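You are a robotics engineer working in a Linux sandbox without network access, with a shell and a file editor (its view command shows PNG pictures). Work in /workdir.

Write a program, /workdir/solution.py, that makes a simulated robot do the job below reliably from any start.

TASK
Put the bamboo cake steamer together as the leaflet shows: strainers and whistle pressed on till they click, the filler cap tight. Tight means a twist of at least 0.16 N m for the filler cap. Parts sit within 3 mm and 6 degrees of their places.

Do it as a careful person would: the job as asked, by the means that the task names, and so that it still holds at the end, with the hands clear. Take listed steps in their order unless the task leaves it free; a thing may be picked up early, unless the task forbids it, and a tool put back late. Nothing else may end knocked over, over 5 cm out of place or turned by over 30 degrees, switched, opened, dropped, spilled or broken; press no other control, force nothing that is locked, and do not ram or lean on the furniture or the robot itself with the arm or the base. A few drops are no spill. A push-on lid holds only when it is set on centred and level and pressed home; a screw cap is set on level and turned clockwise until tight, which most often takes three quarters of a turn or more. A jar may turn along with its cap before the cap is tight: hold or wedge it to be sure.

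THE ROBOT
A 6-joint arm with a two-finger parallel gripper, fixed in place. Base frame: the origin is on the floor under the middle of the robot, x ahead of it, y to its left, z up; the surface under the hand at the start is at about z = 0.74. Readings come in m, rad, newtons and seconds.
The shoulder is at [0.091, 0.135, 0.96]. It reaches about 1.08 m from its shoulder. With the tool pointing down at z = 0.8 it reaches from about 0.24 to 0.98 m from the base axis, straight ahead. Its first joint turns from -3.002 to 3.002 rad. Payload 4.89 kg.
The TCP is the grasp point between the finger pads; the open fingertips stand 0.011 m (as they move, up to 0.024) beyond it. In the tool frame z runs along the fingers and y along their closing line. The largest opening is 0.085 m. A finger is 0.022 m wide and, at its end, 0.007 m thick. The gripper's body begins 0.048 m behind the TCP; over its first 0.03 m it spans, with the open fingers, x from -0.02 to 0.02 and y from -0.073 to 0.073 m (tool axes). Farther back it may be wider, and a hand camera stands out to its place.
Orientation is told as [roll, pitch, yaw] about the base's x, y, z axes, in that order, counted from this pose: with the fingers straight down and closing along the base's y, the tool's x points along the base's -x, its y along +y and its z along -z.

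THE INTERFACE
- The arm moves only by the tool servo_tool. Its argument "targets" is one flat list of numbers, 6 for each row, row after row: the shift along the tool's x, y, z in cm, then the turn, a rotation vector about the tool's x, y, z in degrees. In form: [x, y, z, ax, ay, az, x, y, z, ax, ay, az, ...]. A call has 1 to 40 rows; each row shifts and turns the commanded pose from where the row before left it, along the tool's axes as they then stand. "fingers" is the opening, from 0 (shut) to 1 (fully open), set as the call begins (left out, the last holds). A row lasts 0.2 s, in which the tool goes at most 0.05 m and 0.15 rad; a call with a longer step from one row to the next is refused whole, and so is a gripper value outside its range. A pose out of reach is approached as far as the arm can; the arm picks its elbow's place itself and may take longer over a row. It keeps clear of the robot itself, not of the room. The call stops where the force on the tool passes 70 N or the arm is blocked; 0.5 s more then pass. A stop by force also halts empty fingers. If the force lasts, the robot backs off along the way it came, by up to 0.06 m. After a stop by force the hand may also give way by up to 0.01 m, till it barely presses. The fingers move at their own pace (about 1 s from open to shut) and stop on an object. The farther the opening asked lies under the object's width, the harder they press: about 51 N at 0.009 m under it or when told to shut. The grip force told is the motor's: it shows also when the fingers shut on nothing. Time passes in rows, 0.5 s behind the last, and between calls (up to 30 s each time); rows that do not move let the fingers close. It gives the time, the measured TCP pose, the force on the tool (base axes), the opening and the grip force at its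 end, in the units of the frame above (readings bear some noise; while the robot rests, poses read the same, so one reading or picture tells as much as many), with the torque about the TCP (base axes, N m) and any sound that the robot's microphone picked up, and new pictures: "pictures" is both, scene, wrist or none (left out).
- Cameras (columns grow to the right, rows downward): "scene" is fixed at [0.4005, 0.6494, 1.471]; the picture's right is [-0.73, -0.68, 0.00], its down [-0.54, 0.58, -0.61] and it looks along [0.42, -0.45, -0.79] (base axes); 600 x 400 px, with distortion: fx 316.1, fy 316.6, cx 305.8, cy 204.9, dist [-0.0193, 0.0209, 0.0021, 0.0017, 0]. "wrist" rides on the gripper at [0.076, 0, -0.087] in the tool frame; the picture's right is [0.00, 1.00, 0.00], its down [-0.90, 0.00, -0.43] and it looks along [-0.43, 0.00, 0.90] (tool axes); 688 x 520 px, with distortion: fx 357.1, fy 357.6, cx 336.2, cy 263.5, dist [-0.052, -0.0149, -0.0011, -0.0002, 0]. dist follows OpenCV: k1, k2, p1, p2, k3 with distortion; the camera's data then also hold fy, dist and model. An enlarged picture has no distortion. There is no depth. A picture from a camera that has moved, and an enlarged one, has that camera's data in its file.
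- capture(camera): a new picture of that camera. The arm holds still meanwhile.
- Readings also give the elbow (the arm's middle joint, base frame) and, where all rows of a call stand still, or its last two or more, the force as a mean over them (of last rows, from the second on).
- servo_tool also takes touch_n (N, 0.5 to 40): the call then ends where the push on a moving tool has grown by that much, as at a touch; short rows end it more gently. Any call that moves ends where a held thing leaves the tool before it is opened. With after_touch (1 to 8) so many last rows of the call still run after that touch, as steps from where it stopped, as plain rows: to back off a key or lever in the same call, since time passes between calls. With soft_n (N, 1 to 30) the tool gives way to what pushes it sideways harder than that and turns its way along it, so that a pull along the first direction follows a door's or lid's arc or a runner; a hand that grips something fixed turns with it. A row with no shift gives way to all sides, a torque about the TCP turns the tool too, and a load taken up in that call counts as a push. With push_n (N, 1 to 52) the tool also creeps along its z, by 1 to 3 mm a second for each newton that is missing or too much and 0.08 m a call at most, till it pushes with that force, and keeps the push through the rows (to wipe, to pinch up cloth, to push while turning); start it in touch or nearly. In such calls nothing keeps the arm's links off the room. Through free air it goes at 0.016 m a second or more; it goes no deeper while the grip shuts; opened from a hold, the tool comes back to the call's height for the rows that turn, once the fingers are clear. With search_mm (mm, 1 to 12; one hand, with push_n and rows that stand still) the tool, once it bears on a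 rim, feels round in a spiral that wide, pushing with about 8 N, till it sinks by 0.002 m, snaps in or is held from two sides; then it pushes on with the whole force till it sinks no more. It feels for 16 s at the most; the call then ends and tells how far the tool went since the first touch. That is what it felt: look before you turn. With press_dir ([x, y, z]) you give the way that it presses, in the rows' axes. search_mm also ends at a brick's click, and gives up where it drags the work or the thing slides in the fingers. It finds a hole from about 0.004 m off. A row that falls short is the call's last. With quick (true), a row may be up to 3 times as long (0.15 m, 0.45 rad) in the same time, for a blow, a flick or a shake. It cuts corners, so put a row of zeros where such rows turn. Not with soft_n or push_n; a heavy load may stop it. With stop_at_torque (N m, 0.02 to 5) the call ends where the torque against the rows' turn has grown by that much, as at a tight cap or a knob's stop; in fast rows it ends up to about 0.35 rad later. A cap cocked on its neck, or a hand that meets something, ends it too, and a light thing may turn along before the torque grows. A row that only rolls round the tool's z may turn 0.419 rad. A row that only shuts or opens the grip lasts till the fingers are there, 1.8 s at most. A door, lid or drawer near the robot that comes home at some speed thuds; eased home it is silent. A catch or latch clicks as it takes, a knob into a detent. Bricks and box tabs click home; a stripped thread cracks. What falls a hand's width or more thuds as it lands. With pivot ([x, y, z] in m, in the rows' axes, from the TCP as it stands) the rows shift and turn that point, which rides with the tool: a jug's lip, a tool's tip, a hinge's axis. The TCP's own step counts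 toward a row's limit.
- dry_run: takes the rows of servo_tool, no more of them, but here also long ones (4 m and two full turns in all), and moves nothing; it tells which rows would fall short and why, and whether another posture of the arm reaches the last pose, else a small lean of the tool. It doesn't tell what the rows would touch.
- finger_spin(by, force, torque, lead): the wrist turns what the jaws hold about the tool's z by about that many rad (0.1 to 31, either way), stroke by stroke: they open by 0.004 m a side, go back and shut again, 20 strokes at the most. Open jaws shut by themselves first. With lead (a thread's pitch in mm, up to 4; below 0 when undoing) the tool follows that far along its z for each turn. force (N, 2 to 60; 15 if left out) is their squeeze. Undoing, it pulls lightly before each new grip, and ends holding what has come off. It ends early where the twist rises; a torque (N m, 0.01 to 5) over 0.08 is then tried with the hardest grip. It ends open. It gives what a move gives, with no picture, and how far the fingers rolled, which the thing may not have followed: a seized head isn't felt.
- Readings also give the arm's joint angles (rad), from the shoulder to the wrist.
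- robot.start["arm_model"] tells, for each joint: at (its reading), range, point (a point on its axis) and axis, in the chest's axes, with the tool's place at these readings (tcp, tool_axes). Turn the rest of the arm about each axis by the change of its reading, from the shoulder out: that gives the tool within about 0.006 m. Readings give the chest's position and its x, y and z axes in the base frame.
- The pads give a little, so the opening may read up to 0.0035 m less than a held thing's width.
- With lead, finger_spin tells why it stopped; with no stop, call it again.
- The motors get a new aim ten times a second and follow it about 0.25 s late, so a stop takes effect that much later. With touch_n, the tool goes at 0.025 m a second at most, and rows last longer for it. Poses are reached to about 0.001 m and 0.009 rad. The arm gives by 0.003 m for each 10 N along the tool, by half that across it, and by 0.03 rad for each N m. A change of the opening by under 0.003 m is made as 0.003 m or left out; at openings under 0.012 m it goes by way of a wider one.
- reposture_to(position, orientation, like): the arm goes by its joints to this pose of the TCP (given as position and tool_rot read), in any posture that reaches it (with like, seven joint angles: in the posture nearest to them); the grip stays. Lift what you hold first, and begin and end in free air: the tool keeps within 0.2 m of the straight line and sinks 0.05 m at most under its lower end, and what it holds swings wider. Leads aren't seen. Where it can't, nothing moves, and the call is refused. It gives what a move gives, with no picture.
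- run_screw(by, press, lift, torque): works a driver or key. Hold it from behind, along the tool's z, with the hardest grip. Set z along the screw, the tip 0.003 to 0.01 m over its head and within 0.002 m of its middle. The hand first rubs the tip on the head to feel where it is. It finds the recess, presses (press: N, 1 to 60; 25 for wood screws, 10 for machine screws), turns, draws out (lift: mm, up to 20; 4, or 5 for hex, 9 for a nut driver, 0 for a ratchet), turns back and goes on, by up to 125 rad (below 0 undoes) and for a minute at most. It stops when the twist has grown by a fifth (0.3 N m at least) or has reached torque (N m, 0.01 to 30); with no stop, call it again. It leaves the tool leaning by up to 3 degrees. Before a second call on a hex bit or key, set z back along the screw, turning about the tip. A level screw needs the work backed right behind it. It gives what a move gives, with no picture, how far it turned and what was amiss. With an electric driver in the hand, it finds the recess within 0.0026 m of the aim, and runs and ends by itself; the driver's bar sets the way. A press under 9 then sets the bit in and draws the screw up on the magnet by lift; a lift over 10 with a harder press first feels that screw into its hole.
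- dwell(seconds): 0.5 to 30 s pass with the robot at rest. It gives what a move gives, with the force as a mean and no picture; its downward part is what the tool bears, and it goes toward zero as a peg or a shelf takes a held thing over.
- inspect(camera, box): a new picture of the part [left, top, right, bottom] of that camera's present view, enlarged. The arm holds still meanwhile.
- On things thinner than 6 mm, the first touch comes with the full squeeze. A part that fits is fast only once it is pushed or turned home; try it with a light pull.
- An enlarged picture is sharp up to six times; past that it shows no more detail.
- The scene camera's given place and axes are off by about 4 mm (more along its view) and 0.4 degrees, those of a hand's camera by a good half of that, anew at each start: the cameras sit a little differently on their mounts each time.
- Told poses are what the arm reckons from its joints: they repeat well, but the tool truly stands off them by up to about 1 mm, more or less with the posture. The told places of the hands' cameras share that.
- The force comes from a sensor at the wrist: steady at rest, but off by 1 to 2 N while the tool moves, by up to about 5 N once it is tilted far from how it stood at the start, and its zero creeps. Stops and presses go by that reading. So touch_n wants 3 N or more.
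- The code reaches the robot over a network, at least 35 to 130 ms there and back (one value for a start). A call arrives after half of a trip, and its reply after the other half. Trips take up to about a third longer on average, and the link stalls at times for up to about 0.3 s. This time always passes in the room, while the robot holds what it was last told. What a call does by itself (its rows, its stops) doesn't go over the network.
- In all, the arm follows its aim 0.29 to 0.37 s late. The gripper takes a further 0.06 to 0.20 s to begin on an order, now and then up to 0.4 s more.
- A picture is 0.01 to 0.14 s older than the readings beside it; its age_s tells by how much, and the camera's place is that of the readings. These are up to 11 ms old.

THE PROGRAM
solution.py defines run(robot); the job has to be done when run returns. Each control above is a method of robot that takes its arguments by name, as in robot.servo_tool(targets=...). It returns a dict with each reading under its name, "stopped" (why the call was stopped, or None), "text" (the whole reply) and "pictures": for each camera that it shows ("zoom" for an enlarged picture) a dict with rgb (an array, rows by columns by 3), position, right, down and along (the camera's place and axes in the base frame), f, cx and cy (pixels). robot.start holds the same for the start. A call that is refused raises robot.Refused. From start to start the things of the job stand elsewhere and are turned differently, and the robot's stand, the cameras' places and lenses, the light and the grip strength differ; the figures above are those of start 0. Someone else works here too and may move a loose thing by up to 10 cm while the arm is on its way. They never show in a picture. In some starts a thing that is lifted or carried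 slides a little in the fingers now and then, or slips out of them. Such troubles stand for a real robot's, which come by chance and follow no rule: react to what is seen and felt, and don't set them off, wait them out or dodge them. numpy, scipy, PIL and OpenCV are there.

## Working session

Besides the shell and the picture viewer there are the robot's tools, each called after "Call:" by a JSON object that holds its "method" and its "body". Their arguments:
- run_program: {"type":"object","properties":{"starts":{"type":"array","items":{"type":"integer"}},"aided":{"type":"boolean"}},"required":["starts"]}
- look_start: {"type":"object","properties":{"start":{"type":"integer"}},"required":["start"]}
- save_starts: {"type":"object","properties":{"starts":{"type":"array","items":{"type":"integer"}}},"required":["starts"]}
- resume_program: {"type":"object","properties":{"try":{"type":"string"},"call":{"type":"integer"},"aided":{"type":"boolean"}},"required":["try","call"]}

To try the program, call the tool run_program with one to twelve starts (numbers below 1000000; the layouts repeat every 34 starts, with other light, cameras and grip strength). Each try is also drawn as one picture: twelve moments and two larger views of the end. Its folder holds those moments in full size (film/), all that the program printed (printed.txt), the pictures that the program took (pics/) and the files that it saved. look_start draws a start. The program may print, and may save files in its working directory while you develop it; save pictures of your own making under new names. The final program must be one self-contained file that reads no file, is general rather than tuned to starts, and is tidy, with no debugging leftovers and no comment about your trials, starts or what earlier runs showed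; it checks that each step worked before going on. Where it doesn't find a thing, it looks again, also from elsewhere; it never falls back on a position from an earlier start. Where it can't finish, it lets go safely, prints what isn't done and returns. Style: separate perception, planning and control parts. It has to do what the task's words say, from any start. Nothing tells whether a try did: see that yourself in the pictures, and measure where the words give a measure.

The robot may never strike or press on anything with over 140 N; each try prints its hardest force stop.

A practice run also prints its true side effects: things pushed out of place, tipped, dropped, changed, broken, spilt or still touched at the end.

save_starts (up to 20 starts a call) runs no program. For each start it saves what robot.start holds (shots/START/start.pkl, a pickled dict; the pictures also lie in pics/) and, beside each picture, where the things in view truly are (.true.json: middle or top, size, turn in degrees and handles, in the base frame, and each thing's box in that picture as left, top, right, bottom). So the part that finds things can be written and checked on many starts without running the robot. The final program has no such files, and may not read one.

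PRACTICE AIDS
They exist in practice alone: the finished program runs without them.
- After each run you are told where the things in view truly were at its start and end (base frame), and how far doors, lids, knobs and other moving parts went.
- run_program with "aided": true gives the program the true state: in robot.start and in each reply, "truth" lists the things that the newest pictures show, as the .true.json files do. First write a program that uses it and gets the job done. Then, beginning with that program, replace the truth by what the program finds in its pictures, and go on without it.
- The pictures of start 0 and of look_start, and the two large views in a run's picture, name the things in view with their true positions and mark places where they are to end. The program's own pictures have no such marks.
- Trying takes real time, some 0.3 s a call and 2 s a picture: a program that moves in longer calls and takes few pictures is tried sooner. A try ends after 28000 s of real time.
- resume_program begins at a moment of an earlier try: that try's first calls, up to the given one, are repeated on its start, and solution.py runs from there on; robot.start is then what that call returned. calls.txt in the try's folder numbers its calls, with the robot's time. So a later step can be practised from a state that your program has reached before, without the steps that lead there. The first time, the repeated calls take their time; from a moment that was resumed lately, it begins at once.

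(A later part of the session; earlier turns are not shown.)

View /workdir/work/a.png

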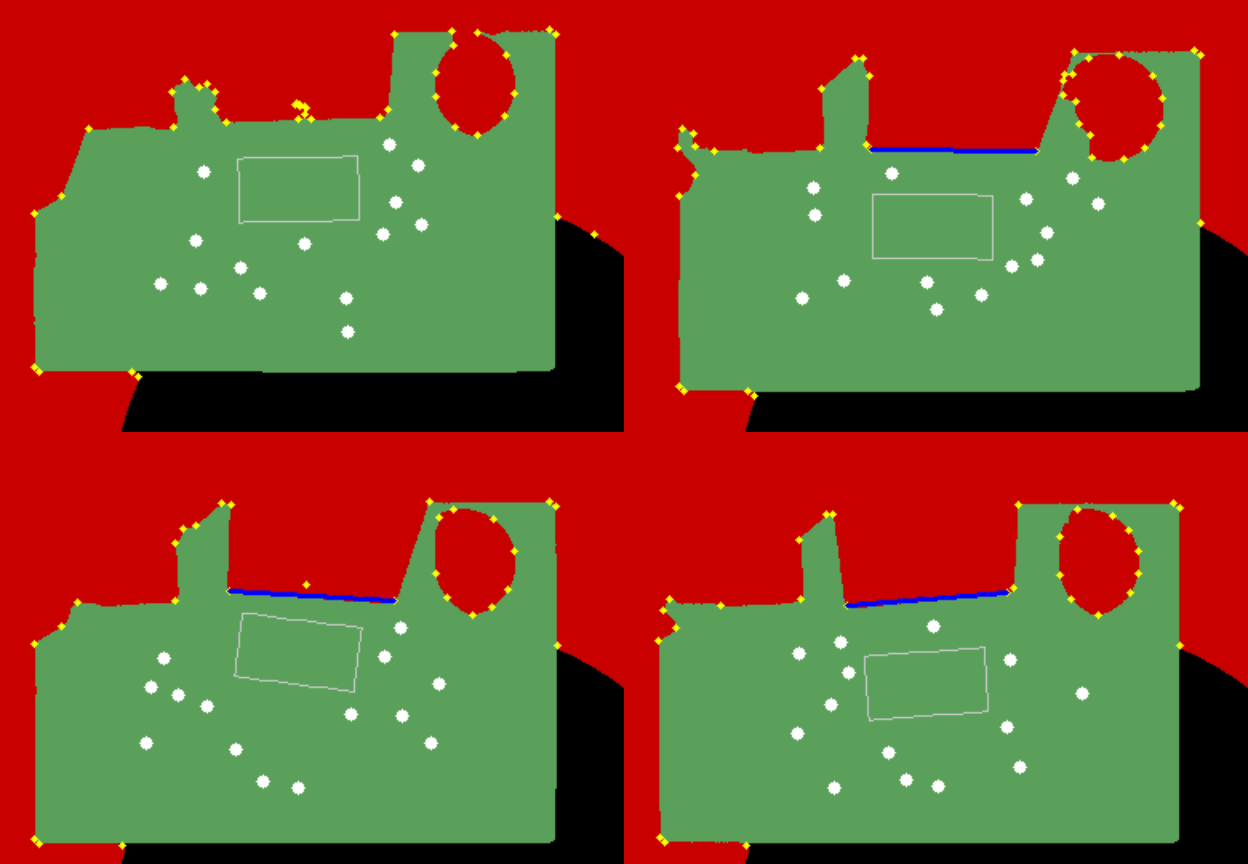

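```bash
cd /workdir && wc -l src/*.py && cat src/a_model.py && cat work/t18.py
```

```text
   291 src/a_model.py
   686 src/b_perception.py
   462 src/c_planning.py
   104 src/d_control.py
   423 src/e_job.py
   131 src/z_dev.py
  2097 total
"""Puts the bamboo cake steamer together in the order that its leaflet shows.

The file has five parts: a model of the kit and of the hand, perception (pictures to
poses), planning (poses to grips and routes), control (routes to servo calls) and the job.
Lengths are in metres and angles in radians; a pose is a 4 x 4 matrix in the base frame.
"""
from dataclasses import dataclass, field, replace
from functools import lru_cache
from itertools import product

import cv2
import numpy as np
from scipy.optimize import least_squares
from scipy.spatial.transform import Rotation

# ======================================================================================
# Model
# ======================================================================================

MM = 1e-3
DEG = np.pi / 180
UP = np.array([0.0, 0.0, 1.0])
FINGERS_DOWN = np.diag([-1.0, 1.0, -1.0, 1.0])

TABLE_Z = 0.74
DECK_Z = TABLE_Z + 66 * MM
DECK_HALF = np.array([0.15, 0.08])
LEAFLET_LEAN = 24 * DEG  # it stands leaning back by at least this much


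class Setback(Exception):
    """A move did not have the result that it should have had."""


class Lost(Setback):
    """A part is nowhere to be seen."""


def shift(x=0.0, y=0.0, z=0.0):
    pose = np.eye(4)
    pose[:3, 3] = x, y, z
    return pose


def turn(axis, angles):
    """Poses turned about one of the axes "x", "y" and "z"; angles may be an array."""
    i, j = {"x": (1, 2), "y": (2, 0), "z": (0, 1)}[axis]
    poses = np.tile(np.eye(4), np.shape(angles) + (1, 1))
    poses[..., i, i] = poses[..., j, j] = np.cos(angles)
    poses[..., j, i] = np.sin(angles)
    poses[..., i, j] = -np.sin(angles)
    return poses


def transform(poses, points):
    return points @ np.swapaxes(poses[..., :3, :3], -1, -2) + poses[..., None, :3, 3]


def dot(a, b):
    return np.sum(a * b, axis=-1)


def distance(pose_a, pose_b):
    return np.linalg.norm(pose_a[:3, 3] - pose_b[:3, 3])


def angle_between(pose_a, pose_b):
    return Rotation.from_matrix(pose_a[:3, :3].T @ pose_b[:3, :3]).magnitude()


def tilt_of(pose):
    return np.arccos(np.clip(pose[2, 2], -1.0, 1.0))


class Shape:
    """A solid of revolution about z, with its origin in the middle of its foot.

    The outline runs from the foot to the top as (radius, height, material), in mm; each
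    material covers the surface from its point to the next. Each of `holds` is a stretch of
    the axis that the pads may bear on and the lowest they may then reach: (from, to, floor).
    `rests` are the tilts, in degrees, at which the solid comes to rest; let go at one of the
    tilts in `rocks`, it rocks back onto its foot.
    """

    def __init__(self, name, outline, holds=(), rests=(0,), rocks=(), reversible=False):
        self.name, self.reversible = name, reversible
        self.radii = np.array([point[0] for point in outline]) * MM
        self.heights = np.array([point[1] for point in outline]) * MM
        self.materials = [point[2] for point in outline[:-1]]
        self.radius, self.height = self.radii.max(), self.heights.max()
        self.holds = [tuple(np.array(hold) * MM) for hold in holds]
        self.rests, self.rocks = [tilt * DEG for tilt in rests], [tilt * DEG for tilt in rocks]

    def width(self, hold):
        return 2 * np.interp((hold[0] + hold[1]) / 2, self.heights, self.radii)

    def foot_height(self, tilt):
        """Height of the origin over a support on which the solid bears at this tilt."""
        return np.max(self.radii * abs(np.sin(tilt)) - self.heights * np.cos(tilt))

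    def resting(self, x, y, support, tilt=0.0, yaw=0.0):
        """The pose with the middle of the axis over (x, y) and the top tilted towards yaw."""
        lift = self.foot_height(tilt) + self.height / 2 * np.cos(tilt)
        return (shift(x, y, support + lift) @ turn("z", yaw) @ turn("y", tilt)
                @ shift(z=-self.height / 2))

    def rings(self, count):
        """Points round each corner of the outline, shaped (corners, count, 3)."""
        angles = np.linspace(0, 2 * np.pi, count, endpoint=False)
        return np.stack([np.outer(self.radii, np.cos(angles)), np.outer(self.radii, np.sin(angles)),
                         np.outer(self.heights, np.ones(count))], axis=-1)


def bamboo_tube(name, height, band, colour):
    outline = [(0, 0, "hollow"), (16, 0, "bamboo"), (21, 0, "bamboo"), (21, band[0], colour),
               (21, band[1], "bamboo"), (21, height, "bamboo"), (16, height, "hollow"), (0, height, None)]
    return Shape(name, outline, holds=[(height - 35, height, height - 38)], rests=(0, 90), reversible=True)


NOZZLE = Shape("nozzle", [(0, 0, "steel"), (6, 0, "steel"), (6, 10.4, "steel"), (4.5, 12, "steel"),
                          (2.85, 12, "hollow"), (0, 12, None)])
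NECK = Shape("filler neck", [(0, 0, "brass"), (12.7, 0, "brass"), (12.7, 12, "brass"),
                             (10.3, 12, "hollow"), (0, 12, None)])
CAP = Shape("filler cap", [(0, 0, "hollow"), (13, 0, "red"), (17, 0, "red"), (17, 16.6, "red"), (14.9, 19, "red"),
                           (0, 19, None)],
            holds=[(0, 16.6, 3)], rests=(0, 90, 180))
WHISTLE = Shape("steam whistle", [(0, 0, "hollow"), (6.2, 0, "copper"), (12, 0, "copper"), (12, 14.5, "copper"),
                                  (7.75, 19, "copper"), (7.75, 45, "copper"), (6.5, 46, "copper"), (0, 46, None)],
                holds=[(19, 45, 20), (0, 14.5, 3)], rests=(0, 97))
STRAINER = Shape("brass strainer", [(0, 0, "hollow"), (6.2, 0, "brass"), (15, 0, "brass"), (15, 18, "brass"),
                                    (12.45, 21, "brass"), (0, 21, None)],
                 holds=[(0, 18, 4)], rests=(0, 90, 180))
SHORT_TUBE = bamboo_tube("short bamboo tube", 56, (18, 38), "green")
TALL_TUBE = bamboo_tube("tall bamboo tube", 80, (28, 52), "red")
LID = Shape("tube lid", [(0, 0, "wood"), (15, 0, "wood"), (15, 7.8, "wood"), (21, 7.8, "wood"), (21, 10.8, "wood"),
                         (7.5, 15.1, "wood"), (7.5, 29, "wood"), (5.5, 31, "wood"), (0, 31, None)],
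            holds=[(15.1, 29, 17), (7.8, 10.8, -10)], rests=(0, 126), rocks=(35, 55))
STRAY = Shape("unknown thing", [(0, 0, "wood"), (18, 0, "wood"), (18, 28, "wood"), (0, 28, None)])
KIT = {CAP: 1, WHISTLE: 1, STRAINER: 4, SHORT_TUBE: 2, TALL_TUBE: 2, LID: 4}

# Places on the boiler's deck; its x runs along the row of nozzles, the label is on its -y side.
NECK_SPOT = (-0.07, 0.045)
WHISTLE_SPOT = (0.07, 0.045)
ROW_SPOTS = [(x, -0.035) for x in (-0.105, -0.035, 0.035, 0.105)]
ROW_TUBES = [SHORT_TUBE, SHORT_TUBE, TALL_TUBE, TALL_TUBE]


@dataclass(frozen=True)
class Step:
    """A part of the kit and its place. Heights are those of its foot over the deck."""
    shape: Shape
    spot: tuple
    host: Shape          # what it goes onto
    entered: float       # once it has slid on, before it is screwed or pressed home
    home: float = 0.0

    def __str__(self):
        place = f" {ROW_SPOTS.index(self.spot) + 1}" if self.spot in ROW_SPOTS else ""
        return self.shape.name + place


STEPS = ([Step(CAP, NECK_SPOT, NECK, 6 * MM), Step(WHISTLE, WHISTLE_SPOT, NOZZLE, 1.5 * MM)]
         + [Step(STRAINER, spot, NOZZLE, 1.5 * MM) for spot in ROW_SPOTS]
         + [Step(tube, spot, STRAINER, 0.0) for spot, tube in zip(ROW_SPOTS, ROW_TUBES)]
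         + [Step(LID, spot, tube, tube.height - 7.8 * MM, tube.height - 7.8 * MM)
            for spot, tube in zip(ROW_SPOTS, ROW_TUBES)])


@dataclass(eq=False)
class Part:
    shape: Shape
    pose: np.ndarray

    @property
    def middle(self):
        return self.pose[:3, 3] + self.pose[:3, 2] * self.shape.height / 2

    @property
    def lying(self):
        return abs(self.pose[2, 2]) < 0.9

    @property
    def reversed_pose(self):
        """The pose with the two ends exchanged."""
        return self.pose @ shift(z=self.shape.height) @ turn("x", np.pi)


class FloorPlan:
    """Maps of the table: how far each place is from the furniture, and from any edge.

    `leaflet` is the foot of the leaflet from end to end, with its back on the left, or None.
    A plan is `sure` if it was made with all parts found, so that none passes for furniture.
    """

    CELL = 4 * MM
    XS = np.arange(-0.1, 1.4, CELL)
    YS = np.arange(-1.2, 1.2, CELL)

    def __init__(self, table, furniture, leaflet, sure):
        self.furniture, self.leaflet, self.sure = furniture, leaflet, sure
        self._to_furniture = self._distances(~furniture)
        self._to_edge = self._distances(table)

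    def _distances(self, free):
        return cv2.distanceTransform(free.astype(np.uint8), cv2.DIST_L2, 5) * self.CELL

    def _look_up(self, grid, points):
        rows = np.clip(np.rint((points[..., 0] - self.XS[0]) / self.CELL), 0, len(self.XS) - 1)
        columns = np.clip(np.rint((points[..., 1] - self.YS[0]) / self.CELL), 0, len(self.YS) - 1)
        return grid[rows.astype(int), columns.astype(int)]

    def to_furniture(self, points):
        if self.leaflet is not None:
            start, span = self.leaflet[0], self.leaflet[1] - self.leaflet[0]
            before = abs((points - start) @ span / (span @ span) - 0.5) < 0.5
            setback = before * (points[..., 2] - TABLE_Z) * np.tan(LEAFLET_LEAN)
            points = points - setback[..., None] * np.cross(UP, span) / np.linalg.norm(span)
        return self._look_up(self._to_furniture, points)

    def to_edge(self, points):
        return self._look_up(self._to_edge, points)

    @classmethod
    def cells(cls, z):
        x, y = np.meshgrid(cls.XS, cls.YS, indexing="ij")
        return np.stack([x, y, np.full_like(x, z)], axis=-1)


@dataclass
class Scene:
    """What is known about the table.

    The boiler's pose is that of the middle of its deck. `strays` stand for things that lie
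    about but could not be made out.
    """
    boiler: np.ndarray = None
    floor_plan: FloorPlan = None
    loose: list = field(default_factory=list)
    mounted: list = field(default_factory=list)
    strays: list = field(default_factory=list)

    def place(self, spot, height=0.0):
        return self.boiler @ shift(*spot, height)

    def without(self, part):
        return replace(self, loose=[other for other in self.loose if other is not part],
                       strays=[other for other in self.strays if other is not part])

    def support_under(self, points, margin=0.0):
        beyond = abs((points[..., :2] - self.boiler[:2, 3]) @ self.boiler[:2, :2]) - DECK_HALF
        return np.where(beyond.max(axis=-1) < margin, DECK_Z, TABLE_Z)

    def spare(self, shape):
        """How many more parts of this shape are known than the kit has."""
        return sum(thing.shape is shape for thing in self.loose + self.mounted) - KIT[shape]

    def missing(self):
        return [shape for shape in KIT if self.spare(shape) < 0]

    def fixtures(self):
        """The nozzles, the neck and the parts that are on them."""
        parts = [Part(NECK, self.place(NECK_SPOT))]
        parts += [Part(NOZZLE, self.place(spot)) for spot in [WHISTLE_SPOT] + ROW_SPOTS]
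        return parts + [Part(step.shape, self.place(step.spot, step.home)) for step in self.mounted]


MAX_GAP = 0.085
PAD_HALF_WIDTH = 11 * MM
PAD_LENGTH = 37.5 * MM
CAMERA_PLACE = np.array([0.076, 0.0, -0.087])


def fingertip(gap):
    """How far the fingertips stand beyond the TCP; they swing on links as they open."""
    link = 57 * MM
    return 24 * MM - link + np.sqrt(link ** 2 - (gap / 2 - 6 * MM) ** 2)


def hand_balls(gap):
    """Balls (x, y, z, radius) in the tool frame that cover the hand at this opening."""
    half, tip = gap / 2 / MM, fingertip(gap) / MM
    finger = [(0, 0), (7, 0), (14, 6), (0, 12), (14, 16), (0, 24), (15, 28)]
    balls = [(x, half + out, tip - back, 0) for x in (-11, 0, 11) for out, back in finger]
    balls += [(0, half + 19, tip - 46, 15), (0, (half + 77) / 2, (tip - 121) / 2, 16),
              (0, 58, -75, 17), (0, 25, -72, 22)]
    balls += [(x, 16, z, 4) for x in (66, 83, 101) for z in (-84, -119)]
    balls += [(-56, 16, z, 4) for z in (-84, -124)]
    balls += [(x, -y, z, radius) for x, y, z, radius in balls]
    balls += [(0, 0, -70, 22), (50, 0, -120, 15), (0, 0, -115, 40), (0, 0, -155, 40), (0, 0, -195, 43)]
    return np.array(balls) * MM

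from pl import *
ims=[]
for d in ('016_start117','014_start30','014_start33','016_start118'):
    R=Run(d); sc=Scene(); first=[i for i in R.idx('survey') if i<R.idx('find_again')[0]]; read_scene([R.view(i) for i in first],sc)
    f=sc.floor_plan; im=np.zeros(f.furniture.shape+(3,),np.uint8); im[f._to_edge>0]=(90,160,90); im[f.furniture]=(0,0,200)
    px=lambda m:(int((m[1]+1.2)/0.004),int((m[0]+.1)/0.004))
    for p in sc.loose: cv2.circle(im,px(p.middle),4,(255,255,255),-1)
    cv2.polylines(im,[np.array([px(m) for m in transform(sc.boiler,deck_rim(0))])],True,(200,200,200))
    for c in cv2.findContours(np.uint8(f.furniture), cv2.RETR_LIST, cv2.CHAIN_APPROX_NONE)[0]:
        for q in cv2.approxPolyDP(c,2.5,True)[:,0]: cv2.circle(im,tuple(map(int,q)),2,(0,255,255),-1)
    if f.leaflet is not None: cv2.line(im,px(f.leaflet[0]),px(f.leaflet[1]),(255,0,0),2)
    ims.append(cv2.resize(im[::-1,::-1][30:300,30:420],None,fx=1.6,fy=1.6))
sheet(ims,2)
```

```bash
cd /workdir && sed -n 1,420p src/b_perception.py
```

```text
# ======================================================================================
# Perception
# ======================================================================================


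def sample(image, pixels, smooth=True):
    """The image's values at the pixels, an array (rows, columns, 2); zero outside the image."""
    return cv2.remap(image, pixels.astype(np.float32), None, cv2.INTER_LINEAR if smooth else cv2.INTER_NEAREST)


def fill_hull(canvas, pixels, value):
    hull = cv2.convexHull(np.rint(np.reshape(pixels, (-1, 2)) * 16).astype(np.int32))
    cv2.fillConvexPoly(canvas, hull, value, cv2.LINE_8, 4)


def disc(radius):
    return cv2.getStructuringElement(cv2.MORPH_ELLIPSE, (2 * radius + 1, 2 * radius + 1))


# The middle and the spread of each material's tint: log(red / green) and log(blue / green).
TINTS = {"steel": ((0.05, -0.08), (0.10, 0.11)), "wood": ((0.20, -0.17), (0.19, 0.13)),
         "bamboo": ((0.08, -0.41), (0.17, 0.17)), "hollow": ((0.24, -0.52), (0.20, 0.22)),
         "green": ((-0.66, -0.53), (0.27, 0.18)), "brass": ((0.02, -0.60), (0.30, 0.27)),
         "copper": ((0.40, -0.45), (0.26, 0.18)), "red": ((0.82, -0.20), (0.36, 0.18))}


def likeness(tints, material):
    middle, spread = np.float32(TINTS[material])
    return np.exp(-0.5 * (((tints - middle) / spread) ** 2).sum(axis=-1))


def crop(image, corner, size):
    """A box of the image; zero where it lies outside."""
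    return cv2.warpAffine(image, np.float32([[1, 0, -corner[0]], [0, 1, -corner[1]]]), tuple(map(int, size)),
                          flags=cv2.INTER_NEAREST)


class View:
    """A picture of the hand's camera, with where the camera, the fingers and their load were."""

    def __init__(self, picture, tool, gap, mount_error, load=None):
        self.rgb = cv2.GaussianBlur(picture["rgb"].astype(np.float32), (0, 0), 0.8)
        logs = np.log(self.rgb + 10)
        self.tints = logs[..., ::2] - logs[..., 1:2]
        red, blue = self.tints[..., 0], self.tints[..., 1]
        self.table = (red < -0.1) & (blue > -0.3) & (blue < 0.04) & (blue > red) & (self.rgb[..., 1] > 35)
        self.size = np.array(self.rgb.shape[1::-1])
        self.tool, self.gap = tool, gap
        self.held = [] if load is None else [Part(load.shape, tool @ load.pose)]
        self.told = shift(*picture["position"])
        axes = np.column_stack([picture["right"], picture["down"], picture["along"]])
        self.told[:3, :3] = Rotation.from_matrix(axes).as_matrix()
        self.pose = self.told @ mount_error
        self.focal = np.array([picture["f"], picture.get("fy", picture["f"])])
        self.centre = np.array([picture["cx"], picture["cy"]])
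        self.lens = np.array(picture.get("dist", np.zeros(5)))
        self.clear = self._clear_of_hand()

    @property
    def eye(self):
        return self.pose[:3, 3]

    def project(self, points, pose=None):
        pose = self.pose if pose is None else pose
        local = (points - pose[:3, 3]) @ pose[:3, :3]
        plane = np.clip(local[..., :2] / np.maximum(local[..., 2:], MM), -3, 3)
        x, y, (k1, k2, p1, p2) = plane[..., 0], plane[..., 1], self.lens[:4]
        r2 = np.minimum(x * x + y * y, 2.2)
        radial = 1 + k1 * r2 + k2 * r2 * r2
        bent = np.stack([x * radial + 2 * p1 * x * y + p2 * (r2 + 2 * x * x),
                         y * radial + 2 * p2 * x * y + p1 * (r2 + 2 * y * y)], axis=-1)
        return bent * self.focal + self.centre

    def on_level(self, pixels, z):
        """Where the rays through the pixels meet the level z."""
        matrix = np.array([[self.focal[0], 0, self.centre[0]], [0, self.focal[1], self.centre[1]], [0, 0, 1]])
        plane = cv2.undistortPoints(np.reshape(pixels, (-1, 1, 2)).astype(float), matrix, self.lens)
        rays = np.insert(plane.reshape(np.shape(pixels)), 2, 1.0, axis=-1) @ self.pose[:3, :3].T
        return self.eye + rays * (z - self.eye[2]) / np.minimum(rays[..., 2:], -0.05)

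    def steepness(self, points):
        """The cosine of the angle between the plumb line and the line of sight to the points."""
        sight = self.eye - points
        return sight[..., 2] / np.linalg.norm(sight, axis=-1)

    def scale(self, point):
        """Pixels for each metre at this point."""
        return self.focal[0] / max(dot(point - self.eye, self.pose[:3, 2]), 0.05)

    def shows(self, points):
        return sample(self.clear, self.project(points).reshape(1, -1, 2), smooth=False)[0] > 0

    def _clear_of_hand(self):
        half, tip = self.gap / 2 / MM, fingertip(self.gap) / MM
        pad = [(11.5, half - 0.5, tip + 0.5), (11.5, half + 8, tip + 0.5), (11.5, half - 0.5, tip - 38),
               (11.5, half + 8, tip - 38)]
        finger = [(11.5, half + 5, tip - 3), (11.5, half + 15, tip - 5), (11.5, half + 18, tip - 38),
                  (11.5, half + 5, tip - 38)]
        knuckle = [(15, half + 5, tip - 34), (15, half + 35, tip - 38), (15, half + 35, tip - 52), (20, 78, -70),
                   (20, 78, -95), (20, 5, -95), (20, 5, -62)]
        palm = [(22, 0, -46), (22, 40, -46), (38, 0, -100), (38, 40, -100)]
        clear = np.full(self.size[::-1], 1, np.uint8)
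        for block in (pad, finger, knuckle, palm):
            for side in (-1, 1):
                corners = np.array([(front * x, side * y, z) for x, y, z in block for front in (-1, 1)]) * MM
                fill_hull(clear, self.project(transform(self.tool, corners)), 0)
        return cv2.erode(clear, disc(2), borderValue=0)

    def paint(self, canvas, part, values, corner=(0, 0), scale=1):
        """Draws the part, each stretch of its outline in its own value, far ones first."""
        shape = part.shape
        rings = (self.project(transform(part.pose, shape.rings(32))) - corner + 0.5) * scale - 0.5
        level = dot(self.eye - part.pose[:3, 3], part.pose[:3, 2])
        low, high = shape.heights[:-1], shape.heights[1:]
        order = np.lexsort((shape.radii[:-1] + shape.radii[1:], abs(low + high - 2 * level),
                            abs(np.clip(level, low, high) - level)))
        for i in order[::-1]:
            fill_hull(canvas, rings[i:i + 2], int(values[i]))

    def mask(self, parts, boiler=None, grow=0):
        """Where the picture shows these parts, and the boiler if its pose is given."""
        canvas = np.zeros_like(self.clear)
        for part in parts:
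            self.paint(canvas, part, np.ones(len(part.shape.materials)))
        if boiler is not None:
            body = np.vstack([deck_rim(0.0), deck_rim(0.0) + (TABLE_Z - DECK_Z) * UP])
            fill_hull(canvas, self.project(transform(boiler, body)), 1)
        return (cv2.dilate(canvas, disc(grow)) if grow else canvas) > 0

    def on_table(self, floor_plan):
        """Where the picture looks at the table and not at the furniture or past its edge, if that is known."""
        if floor_plan is None:
            return self.clear
        columns, rows = (np.arange(1, length, 3) for length in self.size)
        places = self.on_level(np.stack(np.meshgrid(columns, rows), axis=-1), TABLE_Z)
        return cv2.resize(np.uint8(floor_plan.to_edge(places) > 0), tuple(self.size))

    def box(self, part, margin):
        """The corner and the size of a box of pixels round the part."""
        pixels = self.project(transform(part.pose, part.shape.rings(12))).reshape(-1, 2)
        corner = np.floor(pixels.min(axis=0)).astype(int) - margin
        return corner, np.ceil(pixels.max(axis=0)).astype(int) + margin + 1 - corner


def deck_rim(inset, count=12):
    """Points all round the edge of the boiler's deck, in the boiler's frame."""
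    corners = np.array([(1, 1, 0), (-1, 1, 0), (-1, -1, 0), (1, -1, 0), (1, 1, 0)]) * np.append(DECK_HALF - inset, 0)
    return np.vstack([np.linspace(a, b, count, endpoint=False) for a, b in zip(corners, corners[1:])])


# ---- fitting models to edges ------------------------------------------------------------


@dataclass
class Edges:
    """Points of a model at which the picture should show an edge, and the edge's normal there."""
    points: np.ndarray
    normals: np.ndarray
    weights: np.ndarray
    hollow: np.ndarray   # +1 or -1 where a dark hollow lies on that side along the normal, else 0

    @classmethod
    def join(cls, several):
        return cls(*(np.concatenate(arrays) for arrays in
                     zip(*((e.points, e.normals, e.weights, e.hollow) for e in several))))

    def where(self, keep):
        return Edges(self.points[keep], self.normals[keep], self.weights[keep], self.hollow[keep])


def normals_of(view, points, tangents):
    steps = view.project(points + 0.1 * MM * tangents) - view.project(points)
    return steps[:, ::-1] * (1, -1) / np.maximum(np.linalg.norm(steps, axis=1, keepdims=True), 1e-9)


def edges_of(view, part, hidden=None):
    """The outline, the creases and the changes of material that the view shows of the part."""
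    shape = part.shape
    rings = shape.rings(48)[shape.radii > 0].reshape(-1, 3)
    points, tangents = [rings], [np.cross(UP, rings) / np.hypot(rings[:, :1], rings[:, 1:2])]
    eye = (view.eye - part.pose[:3, 3]) @ part.pose[:3, :3]
    for r0, r1, h0, h1 in zip(shape.radii, shape.radii[1:], shape.heights, shape.heights[1:]):
        if h1 - h0 < 3 * MM:
            continue
        grazing = (r0 + (r1 - r0) / (h1 - h0) * (eye[2] - h0)) / max(np.hypot(*eye[:2]), 1e-6)
        shares = np.linspace(0.1, 0.9, int((h1 - h0) / (1.5 * MM)))[:, None]
        for side in (-1, 1) if abs(grazing) < 1 else ():
            angle = np.arctan2(eye[1], eye[0]) + side * np.arccos(grazing)
            a, b = (np.array([r * np.cos(angle), r * np.sin(angle), h]) for r, h in ((r0, h0), (r1, h1)))
            points.append(a + shares * (b - a))
            tangents.append(np.tile((b - a) / np.linalg.norm(b - a), (len(shares), 1)))
    points = transform(part.pose, np.vstack(points))
    normals = normals_of(view, points, np.vstack(tangents) @ part.pose[:3, :3].T)
    pixels, scale = view.project(points), 4
    corner, size = view.box(part, 3)
    canvas = np.zeros(np.minimum(size[::-1], 400) * scale, np.uint8)
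    view.paint(canvas, part, 1 + np.arange(len(shape.materials)), corner, scale)
    sides = (pixels + np.array([-0.45, 0.45])[:, None, None] * normals - corner + 0.5) * scale - 0.5
    behind, ahead = sample(canvas, sides, smooth=False)
    materials = np.array(["ground"] + shape.materials)
    weights = np.where(materials[behind] == materials[ahead], 0.4, 1.0)
    hollow = (materials[ahead] == "hollow").astype(int) - (materials[behind] == "hollow")
    keep = (behind != ahead) & view.shows(points)
    if hidden is not None:
        keep &= sample(hidden.astype(np.uint8), pixels[None], smooth=False)[0] == 0
    return Edges(points, normals, weights, hollow).where(keep)


def edge_profiles(view, edges, reach):
    """How much the picture looks like an edge along each normal, in half pixels up to `reach`."""
    offsets = np.arange(-2 * reach - 2, 2 * reach + 3) / 2
    lines = view.project(edges.points)[:, None] + offsets[:, None] * edges.normals[:, None]
    colours = sample(view.rgb, np.clip(lines, 0, view.size - 1))
    change = (colours[:, 4:] - colours[:, :-4]) / (colours[:, 2:-2].mean(axis=-1, keepdims=True) + 60)
    strength = np.sqrt((change ** 2).mean(axis=-1) + 3 * change.var(axis=-1))
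    darkening = np.maximum(-edges.hollow[:, None] * change.mean(axis=-1), 0)
    strength = np.where(edges.hollow[:, None] != 0, darkening, strength)
    return strength / (strength + 0.15) * sample(view.clear, lines[:, 2:-2], smooth=False)


def best_motion(view, edges, motion, spans, oddness=None, count=11):
    """Searches a grid of small motions for the one that lays the edges best on the picture's.

    `motion` turns a vector of parameters into a 4 x 4 displacement; each parameter is tried
    within its span. `oddness` tells by how many standard deviations parameters are unlikely.
    Returns the parameters and how well the edges then match, from 0 to 1.
    """
    spans = np.asarray(spans, float)
    if len(edges.points) < 12:
        return np.zeros(len(spans)), 0.0
    pixels = view.project(edges.points)
    slopes = np.array([dot(view.project(transform(motion(step), edges.points)) - pixels, edges.normals) * 10
                       for step in np.diag(spans / 10)])
    reach = int(min(np.ceil(abs(slopes).sum(axis=0).max()), 120)) + 1
    profiles = edge_profiles(view, edges, reach).astype(np.float32)
    cell = abs(slopes).max(axis=0).mean() * 2 / (count - 1)
    if cell > 1:
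        profiles = cv2.dilate(profiles, np.ones((1, 2 * int(cell) + 1)))
    axes = [np.linspace(-1, 1, count)] * len(spans)
    grid = np.stack(np.meshgrid(*axes, indexing="ij"), axis=-1).reshape(-1, len(spans))
    places = np.stack([2 * (grid @ slopes + reach), np.tile(np.arange(len(pixels)), (len(grid), 1))], axis=-1)
    matches = sample(profiles, places) @ edges.weights / edges.weights.sum()
    prior = 0.0 if oddness is None else 0.008 * (oddness(grid * spans) ** 2).sum(axis=1)
    best = np.argmax(matches - prior)
    return grid[best] * spans, matches[best]


def level_motion(centre):
    """Motions over a level support: along x and y, and a turn about the centre."""
    def motion(values):
        yaw = values[2] if len(values) > 2 else 0.0
        return shift(centre[0] + values[0], centre[1] + values[1]) @ turn("z", yaw) @ shift(-centre[0], -centre[1])
    return motion


def fit_resting(view, part, span, hidden=None):
    """The part moved over its support to where the picture shows it, and the match there."""
    while True:
        motion = level_motion(part.middle)
        spans = [span, span, 2 * span / part.shape.height][:3 if part.lying else 2]
        values, match = best_motion(view, edges_of(view, part, hidden), motion, spans)
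        part = Part(part.shape, motion(values) @ part.pose)
        span /= 3
        if span < 0.4 * MM:
            return part, match


def boiler_edges(view, scene, with_rim):
    others = scene.loose + view.held
    cover = view.mask([part for part in others if part.middle[2] + part.shape.height / 2 > DECK_Z], grow=4)
    edges = []
    for part in sorted(scene.fixtures(), key=lambda part: np.linalg.norm(part.middle - view.eye)):
        edges.append(edges_of(view, part, cover))
        cover |= view.mask([part], grow=2)
    if with_rim:
        rim = deck_rim(2.5 * MM, 40)
        tangents = np.roll(rim, -1, axis=0) - rim
        tangents = tangents / np.linalg.norm(tangents, axis=1, keepdims=True) @ scene.boiler[:3, :3].T
        points = transform(scene.boiler, rim)
        free = view.shows(points) & (sample(cover.astype(np.uint8), view.project(points)[None], smooth=False)[0] == 0)
        edges.append(Edges(points, normals_of(view, points, tangents), np.full(len(rim), 2.0),
                           np.zeros(len(rim), int)).where(free))
    return Edges.join(edges)


def fit_boiler(view, scene, span):
    """The boiler's pose as the picture shows it, within `span` of the known one, and the match."""
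    trial = Scene(scene.boiler, None, scene.loose, scene.mounted)
    while True:
        motion = level_motion(trial.boiler[:3, 3])
        edges = boiler_edges(view, trial, span > 2 * MM)
        values, match = best_motion(view, edges, motion, [span, span, span / 0.12])
        trial.boiler = motion(values) @ trial.boiler
        span /= 3
        if span < 0.4 * MM:
            return trial.boiler, match


def small_pose(values):
    pose = shift(*values[:3])
    pose[:3, :3] = Rotation.from_rotvec(values[3:]).as_matrix()
    return pose


def calibrate(views, scene):
    """How the camera sits off its told place, from how the views show the boiler's nozzles."""
    sightings = []
    for view in views:
        seen = Scene(fit_boiler(view, scene, 12 * MM)[0], None, scene.loose, scene.mounted)
        for model, part in zip(scene.fixtures(), seen.fixtures()):
            if view.shows(transform(part.pose, part.shape.rings(8)).reshape(-1, 3)).all():
                part, match = fit_resting(view, part, 1.5 * MM)
                top = part.shape.height * UP
                if match > 0.2:
                    sightings.append((view, model.pose[:3, 3] + top, view.project(part.pose[:3, 3] + top)))
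    if len(sightings) < 12:
        raise Setback("too few of the boiler's nozzles were made out")
    motion = level_motion(scene.boiler[:3, 3])
    spreads = np.array([2.5 * MM, 2.5 * MM, 4 * MM, 0.3 * DEG, 0.3 * DEG, 0.3 * DEG])

    def misses(values):
        mount_error, moved = small_pose(values[:6]), motion(values[6:])
        pixels = [view.project(transform(moved, point[None])[0], view.told @ mount_error) - pixel
                  for view, point, pixel in sightings]
        return np.concatenate([np.ravel(pixels), values[:6] / spreads])

    fit = least_squares(misses, np.zeros(9), loss="soft_l1", x_scale=MM)
    if np.median(abs(fit.fun[:-6])) > 1.5:
        raise Setback("the pictures of the boiler do not agree")
    return small_pose(fit.x[:6])


def fit_held(view, load):
    """The held part with its pose in the tool frame, and the match; it may have sagged or swung."""
    down = (-UP @ view.tool[:3, :3]) * (1, 0, 1)
    down /= np.linalg.norm(down)
    pad = shift(z=fingertip(view.gap) - 8 * MM)
    spreads = np.array([5 * MM, 1 * MM, 4 * DEG])

    def slid(slide):
        moved = shift(*(slide[0] * down + slide[1] * np.cross((0, 1, 0), down)))
        return pad @ turn("y", slide[2]) @ np.linalg.inv(pad) @ moved

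    def search(sag, spans_in_turn):
        guess = slide = np.array([sag, 0.0, 0.0])
        for spans in spans_in_turn:
            undo = np.linalg.inv(view.tool @ slid(slide))
            edges = edges_of(view, Part(load.shape, view.tool @ slid(slide) @ load.pose))
            values, match = best_motion(view, edges, lambda values: view.tool @ slid(slide + values) @ undo,
                                        spans, lambda grid: (slide + grid - guess) / spreads)
            slide = slide + values
        return Part(load.shape, slid(slide) @ load.pose), match

    _, unmoved = search(0.0, [(1.2 * MM, 0.6 * MM, 1 * DEG)])
    low, high, _ = load.shape.holds[0]
    best, bar = (load, unmoved), unmoved + 0.08
    for sag in np.arange(0, high - low - 7 * MM, 12 * MM):
        part, match = search(sag, np.outer([1, 0.35, 0.12], [12 * MM, 5 * MM, 15 * DEG]))
        if match > bar:
            best, bar = (part, match), match + 0.02
    return best


def in_place(view, scene, step):
    """Whether the view shows the step's part within 3 mm of its place; None if that is out of sight."""
    part = Part(step.shape, scene.place(step.spot, step.home))
    others = [other for other in scene.fixtures() + scene.loose + view.held
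              if np.linalg.norm(other.pose[:2, 3] - part.pose[:2, 3]) > 0.01]
    hidden, outline = view.mask(others, grow=2) | (view.clear == 0), view.mask([part])
    if not view.shows(part.middle)[0] or hidden[outline].mean() > 0.4:
        return None
    seen, match = fit_resting(view, part, 3 * MM, hidden)
    drawn = np.zeros_like(view.clear)
    view.paint(drawn, seen, 1 + np.arange(len(part.shape.materials)))
    colours = np.concatenate([likeness(view.tints[(drawn == 1 + index) & ~hidden], material)
                              for index, material in enumerate(part.shape.materials)])
    return match * colours.mean() > 0.22 and distance(seen.pose, part.pose) < 3 * MM


# ---- telling things by their colours ----------------------------------------------------


class Witness:
    """What one view says for and against a part that rests on the table or on the deck."""

    def __init__(self, view, scene, support):
        self.view, self.support = view, support
        deck = np.zeros_like(view.clear)
        if support == DECK_Z:
            fill_hull(deck, view.project(transform(scene.boiler, deck_rim(7 * MM))), 1)
        hidden = view.mask(scene.fixtures() + scene.loose + view.held, grow=3)
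        hidden |= view.mask([], scene.boiler, grow=3) & (deck == 0)
        self.open = view.clear * ~hidden
        bare = view.table
        if (deck * self.open).any():
            bright = view.rgb[..., 1] > 0.35 * np.median(view.rgb[deck * self.open > 0, 1])
            bare = np.where(deck, bright & (likeness(view.tints, "steel") > 0.2), bare)
        self.filled = np.uint8(~bare)
        self.within = deck if support == DECK_Z else view.on_table(scene.floor_plan)

    def learn_of(self, part):
        self.open = self.open * ~self.view.mask([part], grow=3)

    def patches(self):
        """The middle of each patch that could be a part not known yet, and how much it is cut off."""
        unknown = cv2.morphologyEx(self.filled * self.open * self.within, cv2.MORPH_OPEN, disc(2))
        count, labels, stats, middles = cv2.connectedComponentsWithStats(unknown)
        areas = stats[:, cv2.CC_STAT_AREA]
        cuts = np.bincount(labels[cv2.erode(self.open, disc(2)) == 0], minlength=count) / areas
        for label in range(1, count):
            place = self.view.on_level(middles[label], self.support)
            size = np.sqrt(areas[label]) / self.view.scale(place)
            if 14 * MM < size < 110 * MM and self.view.steepness(place) > 0.6:
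                yield middles[label], cuts[label]
                if size > 50 * MM:
                    pixels = np.float32(np.argwhere(labels == label)[:, ::-1])
                    mean, axes = cv2.PCACompute(pixels, None)
                    along = (pixels - mean) @ axes[0]
                    yield from ((pixels[half].mean(axis=0), 1.0) for half in (along < 0, along >= 0))
```

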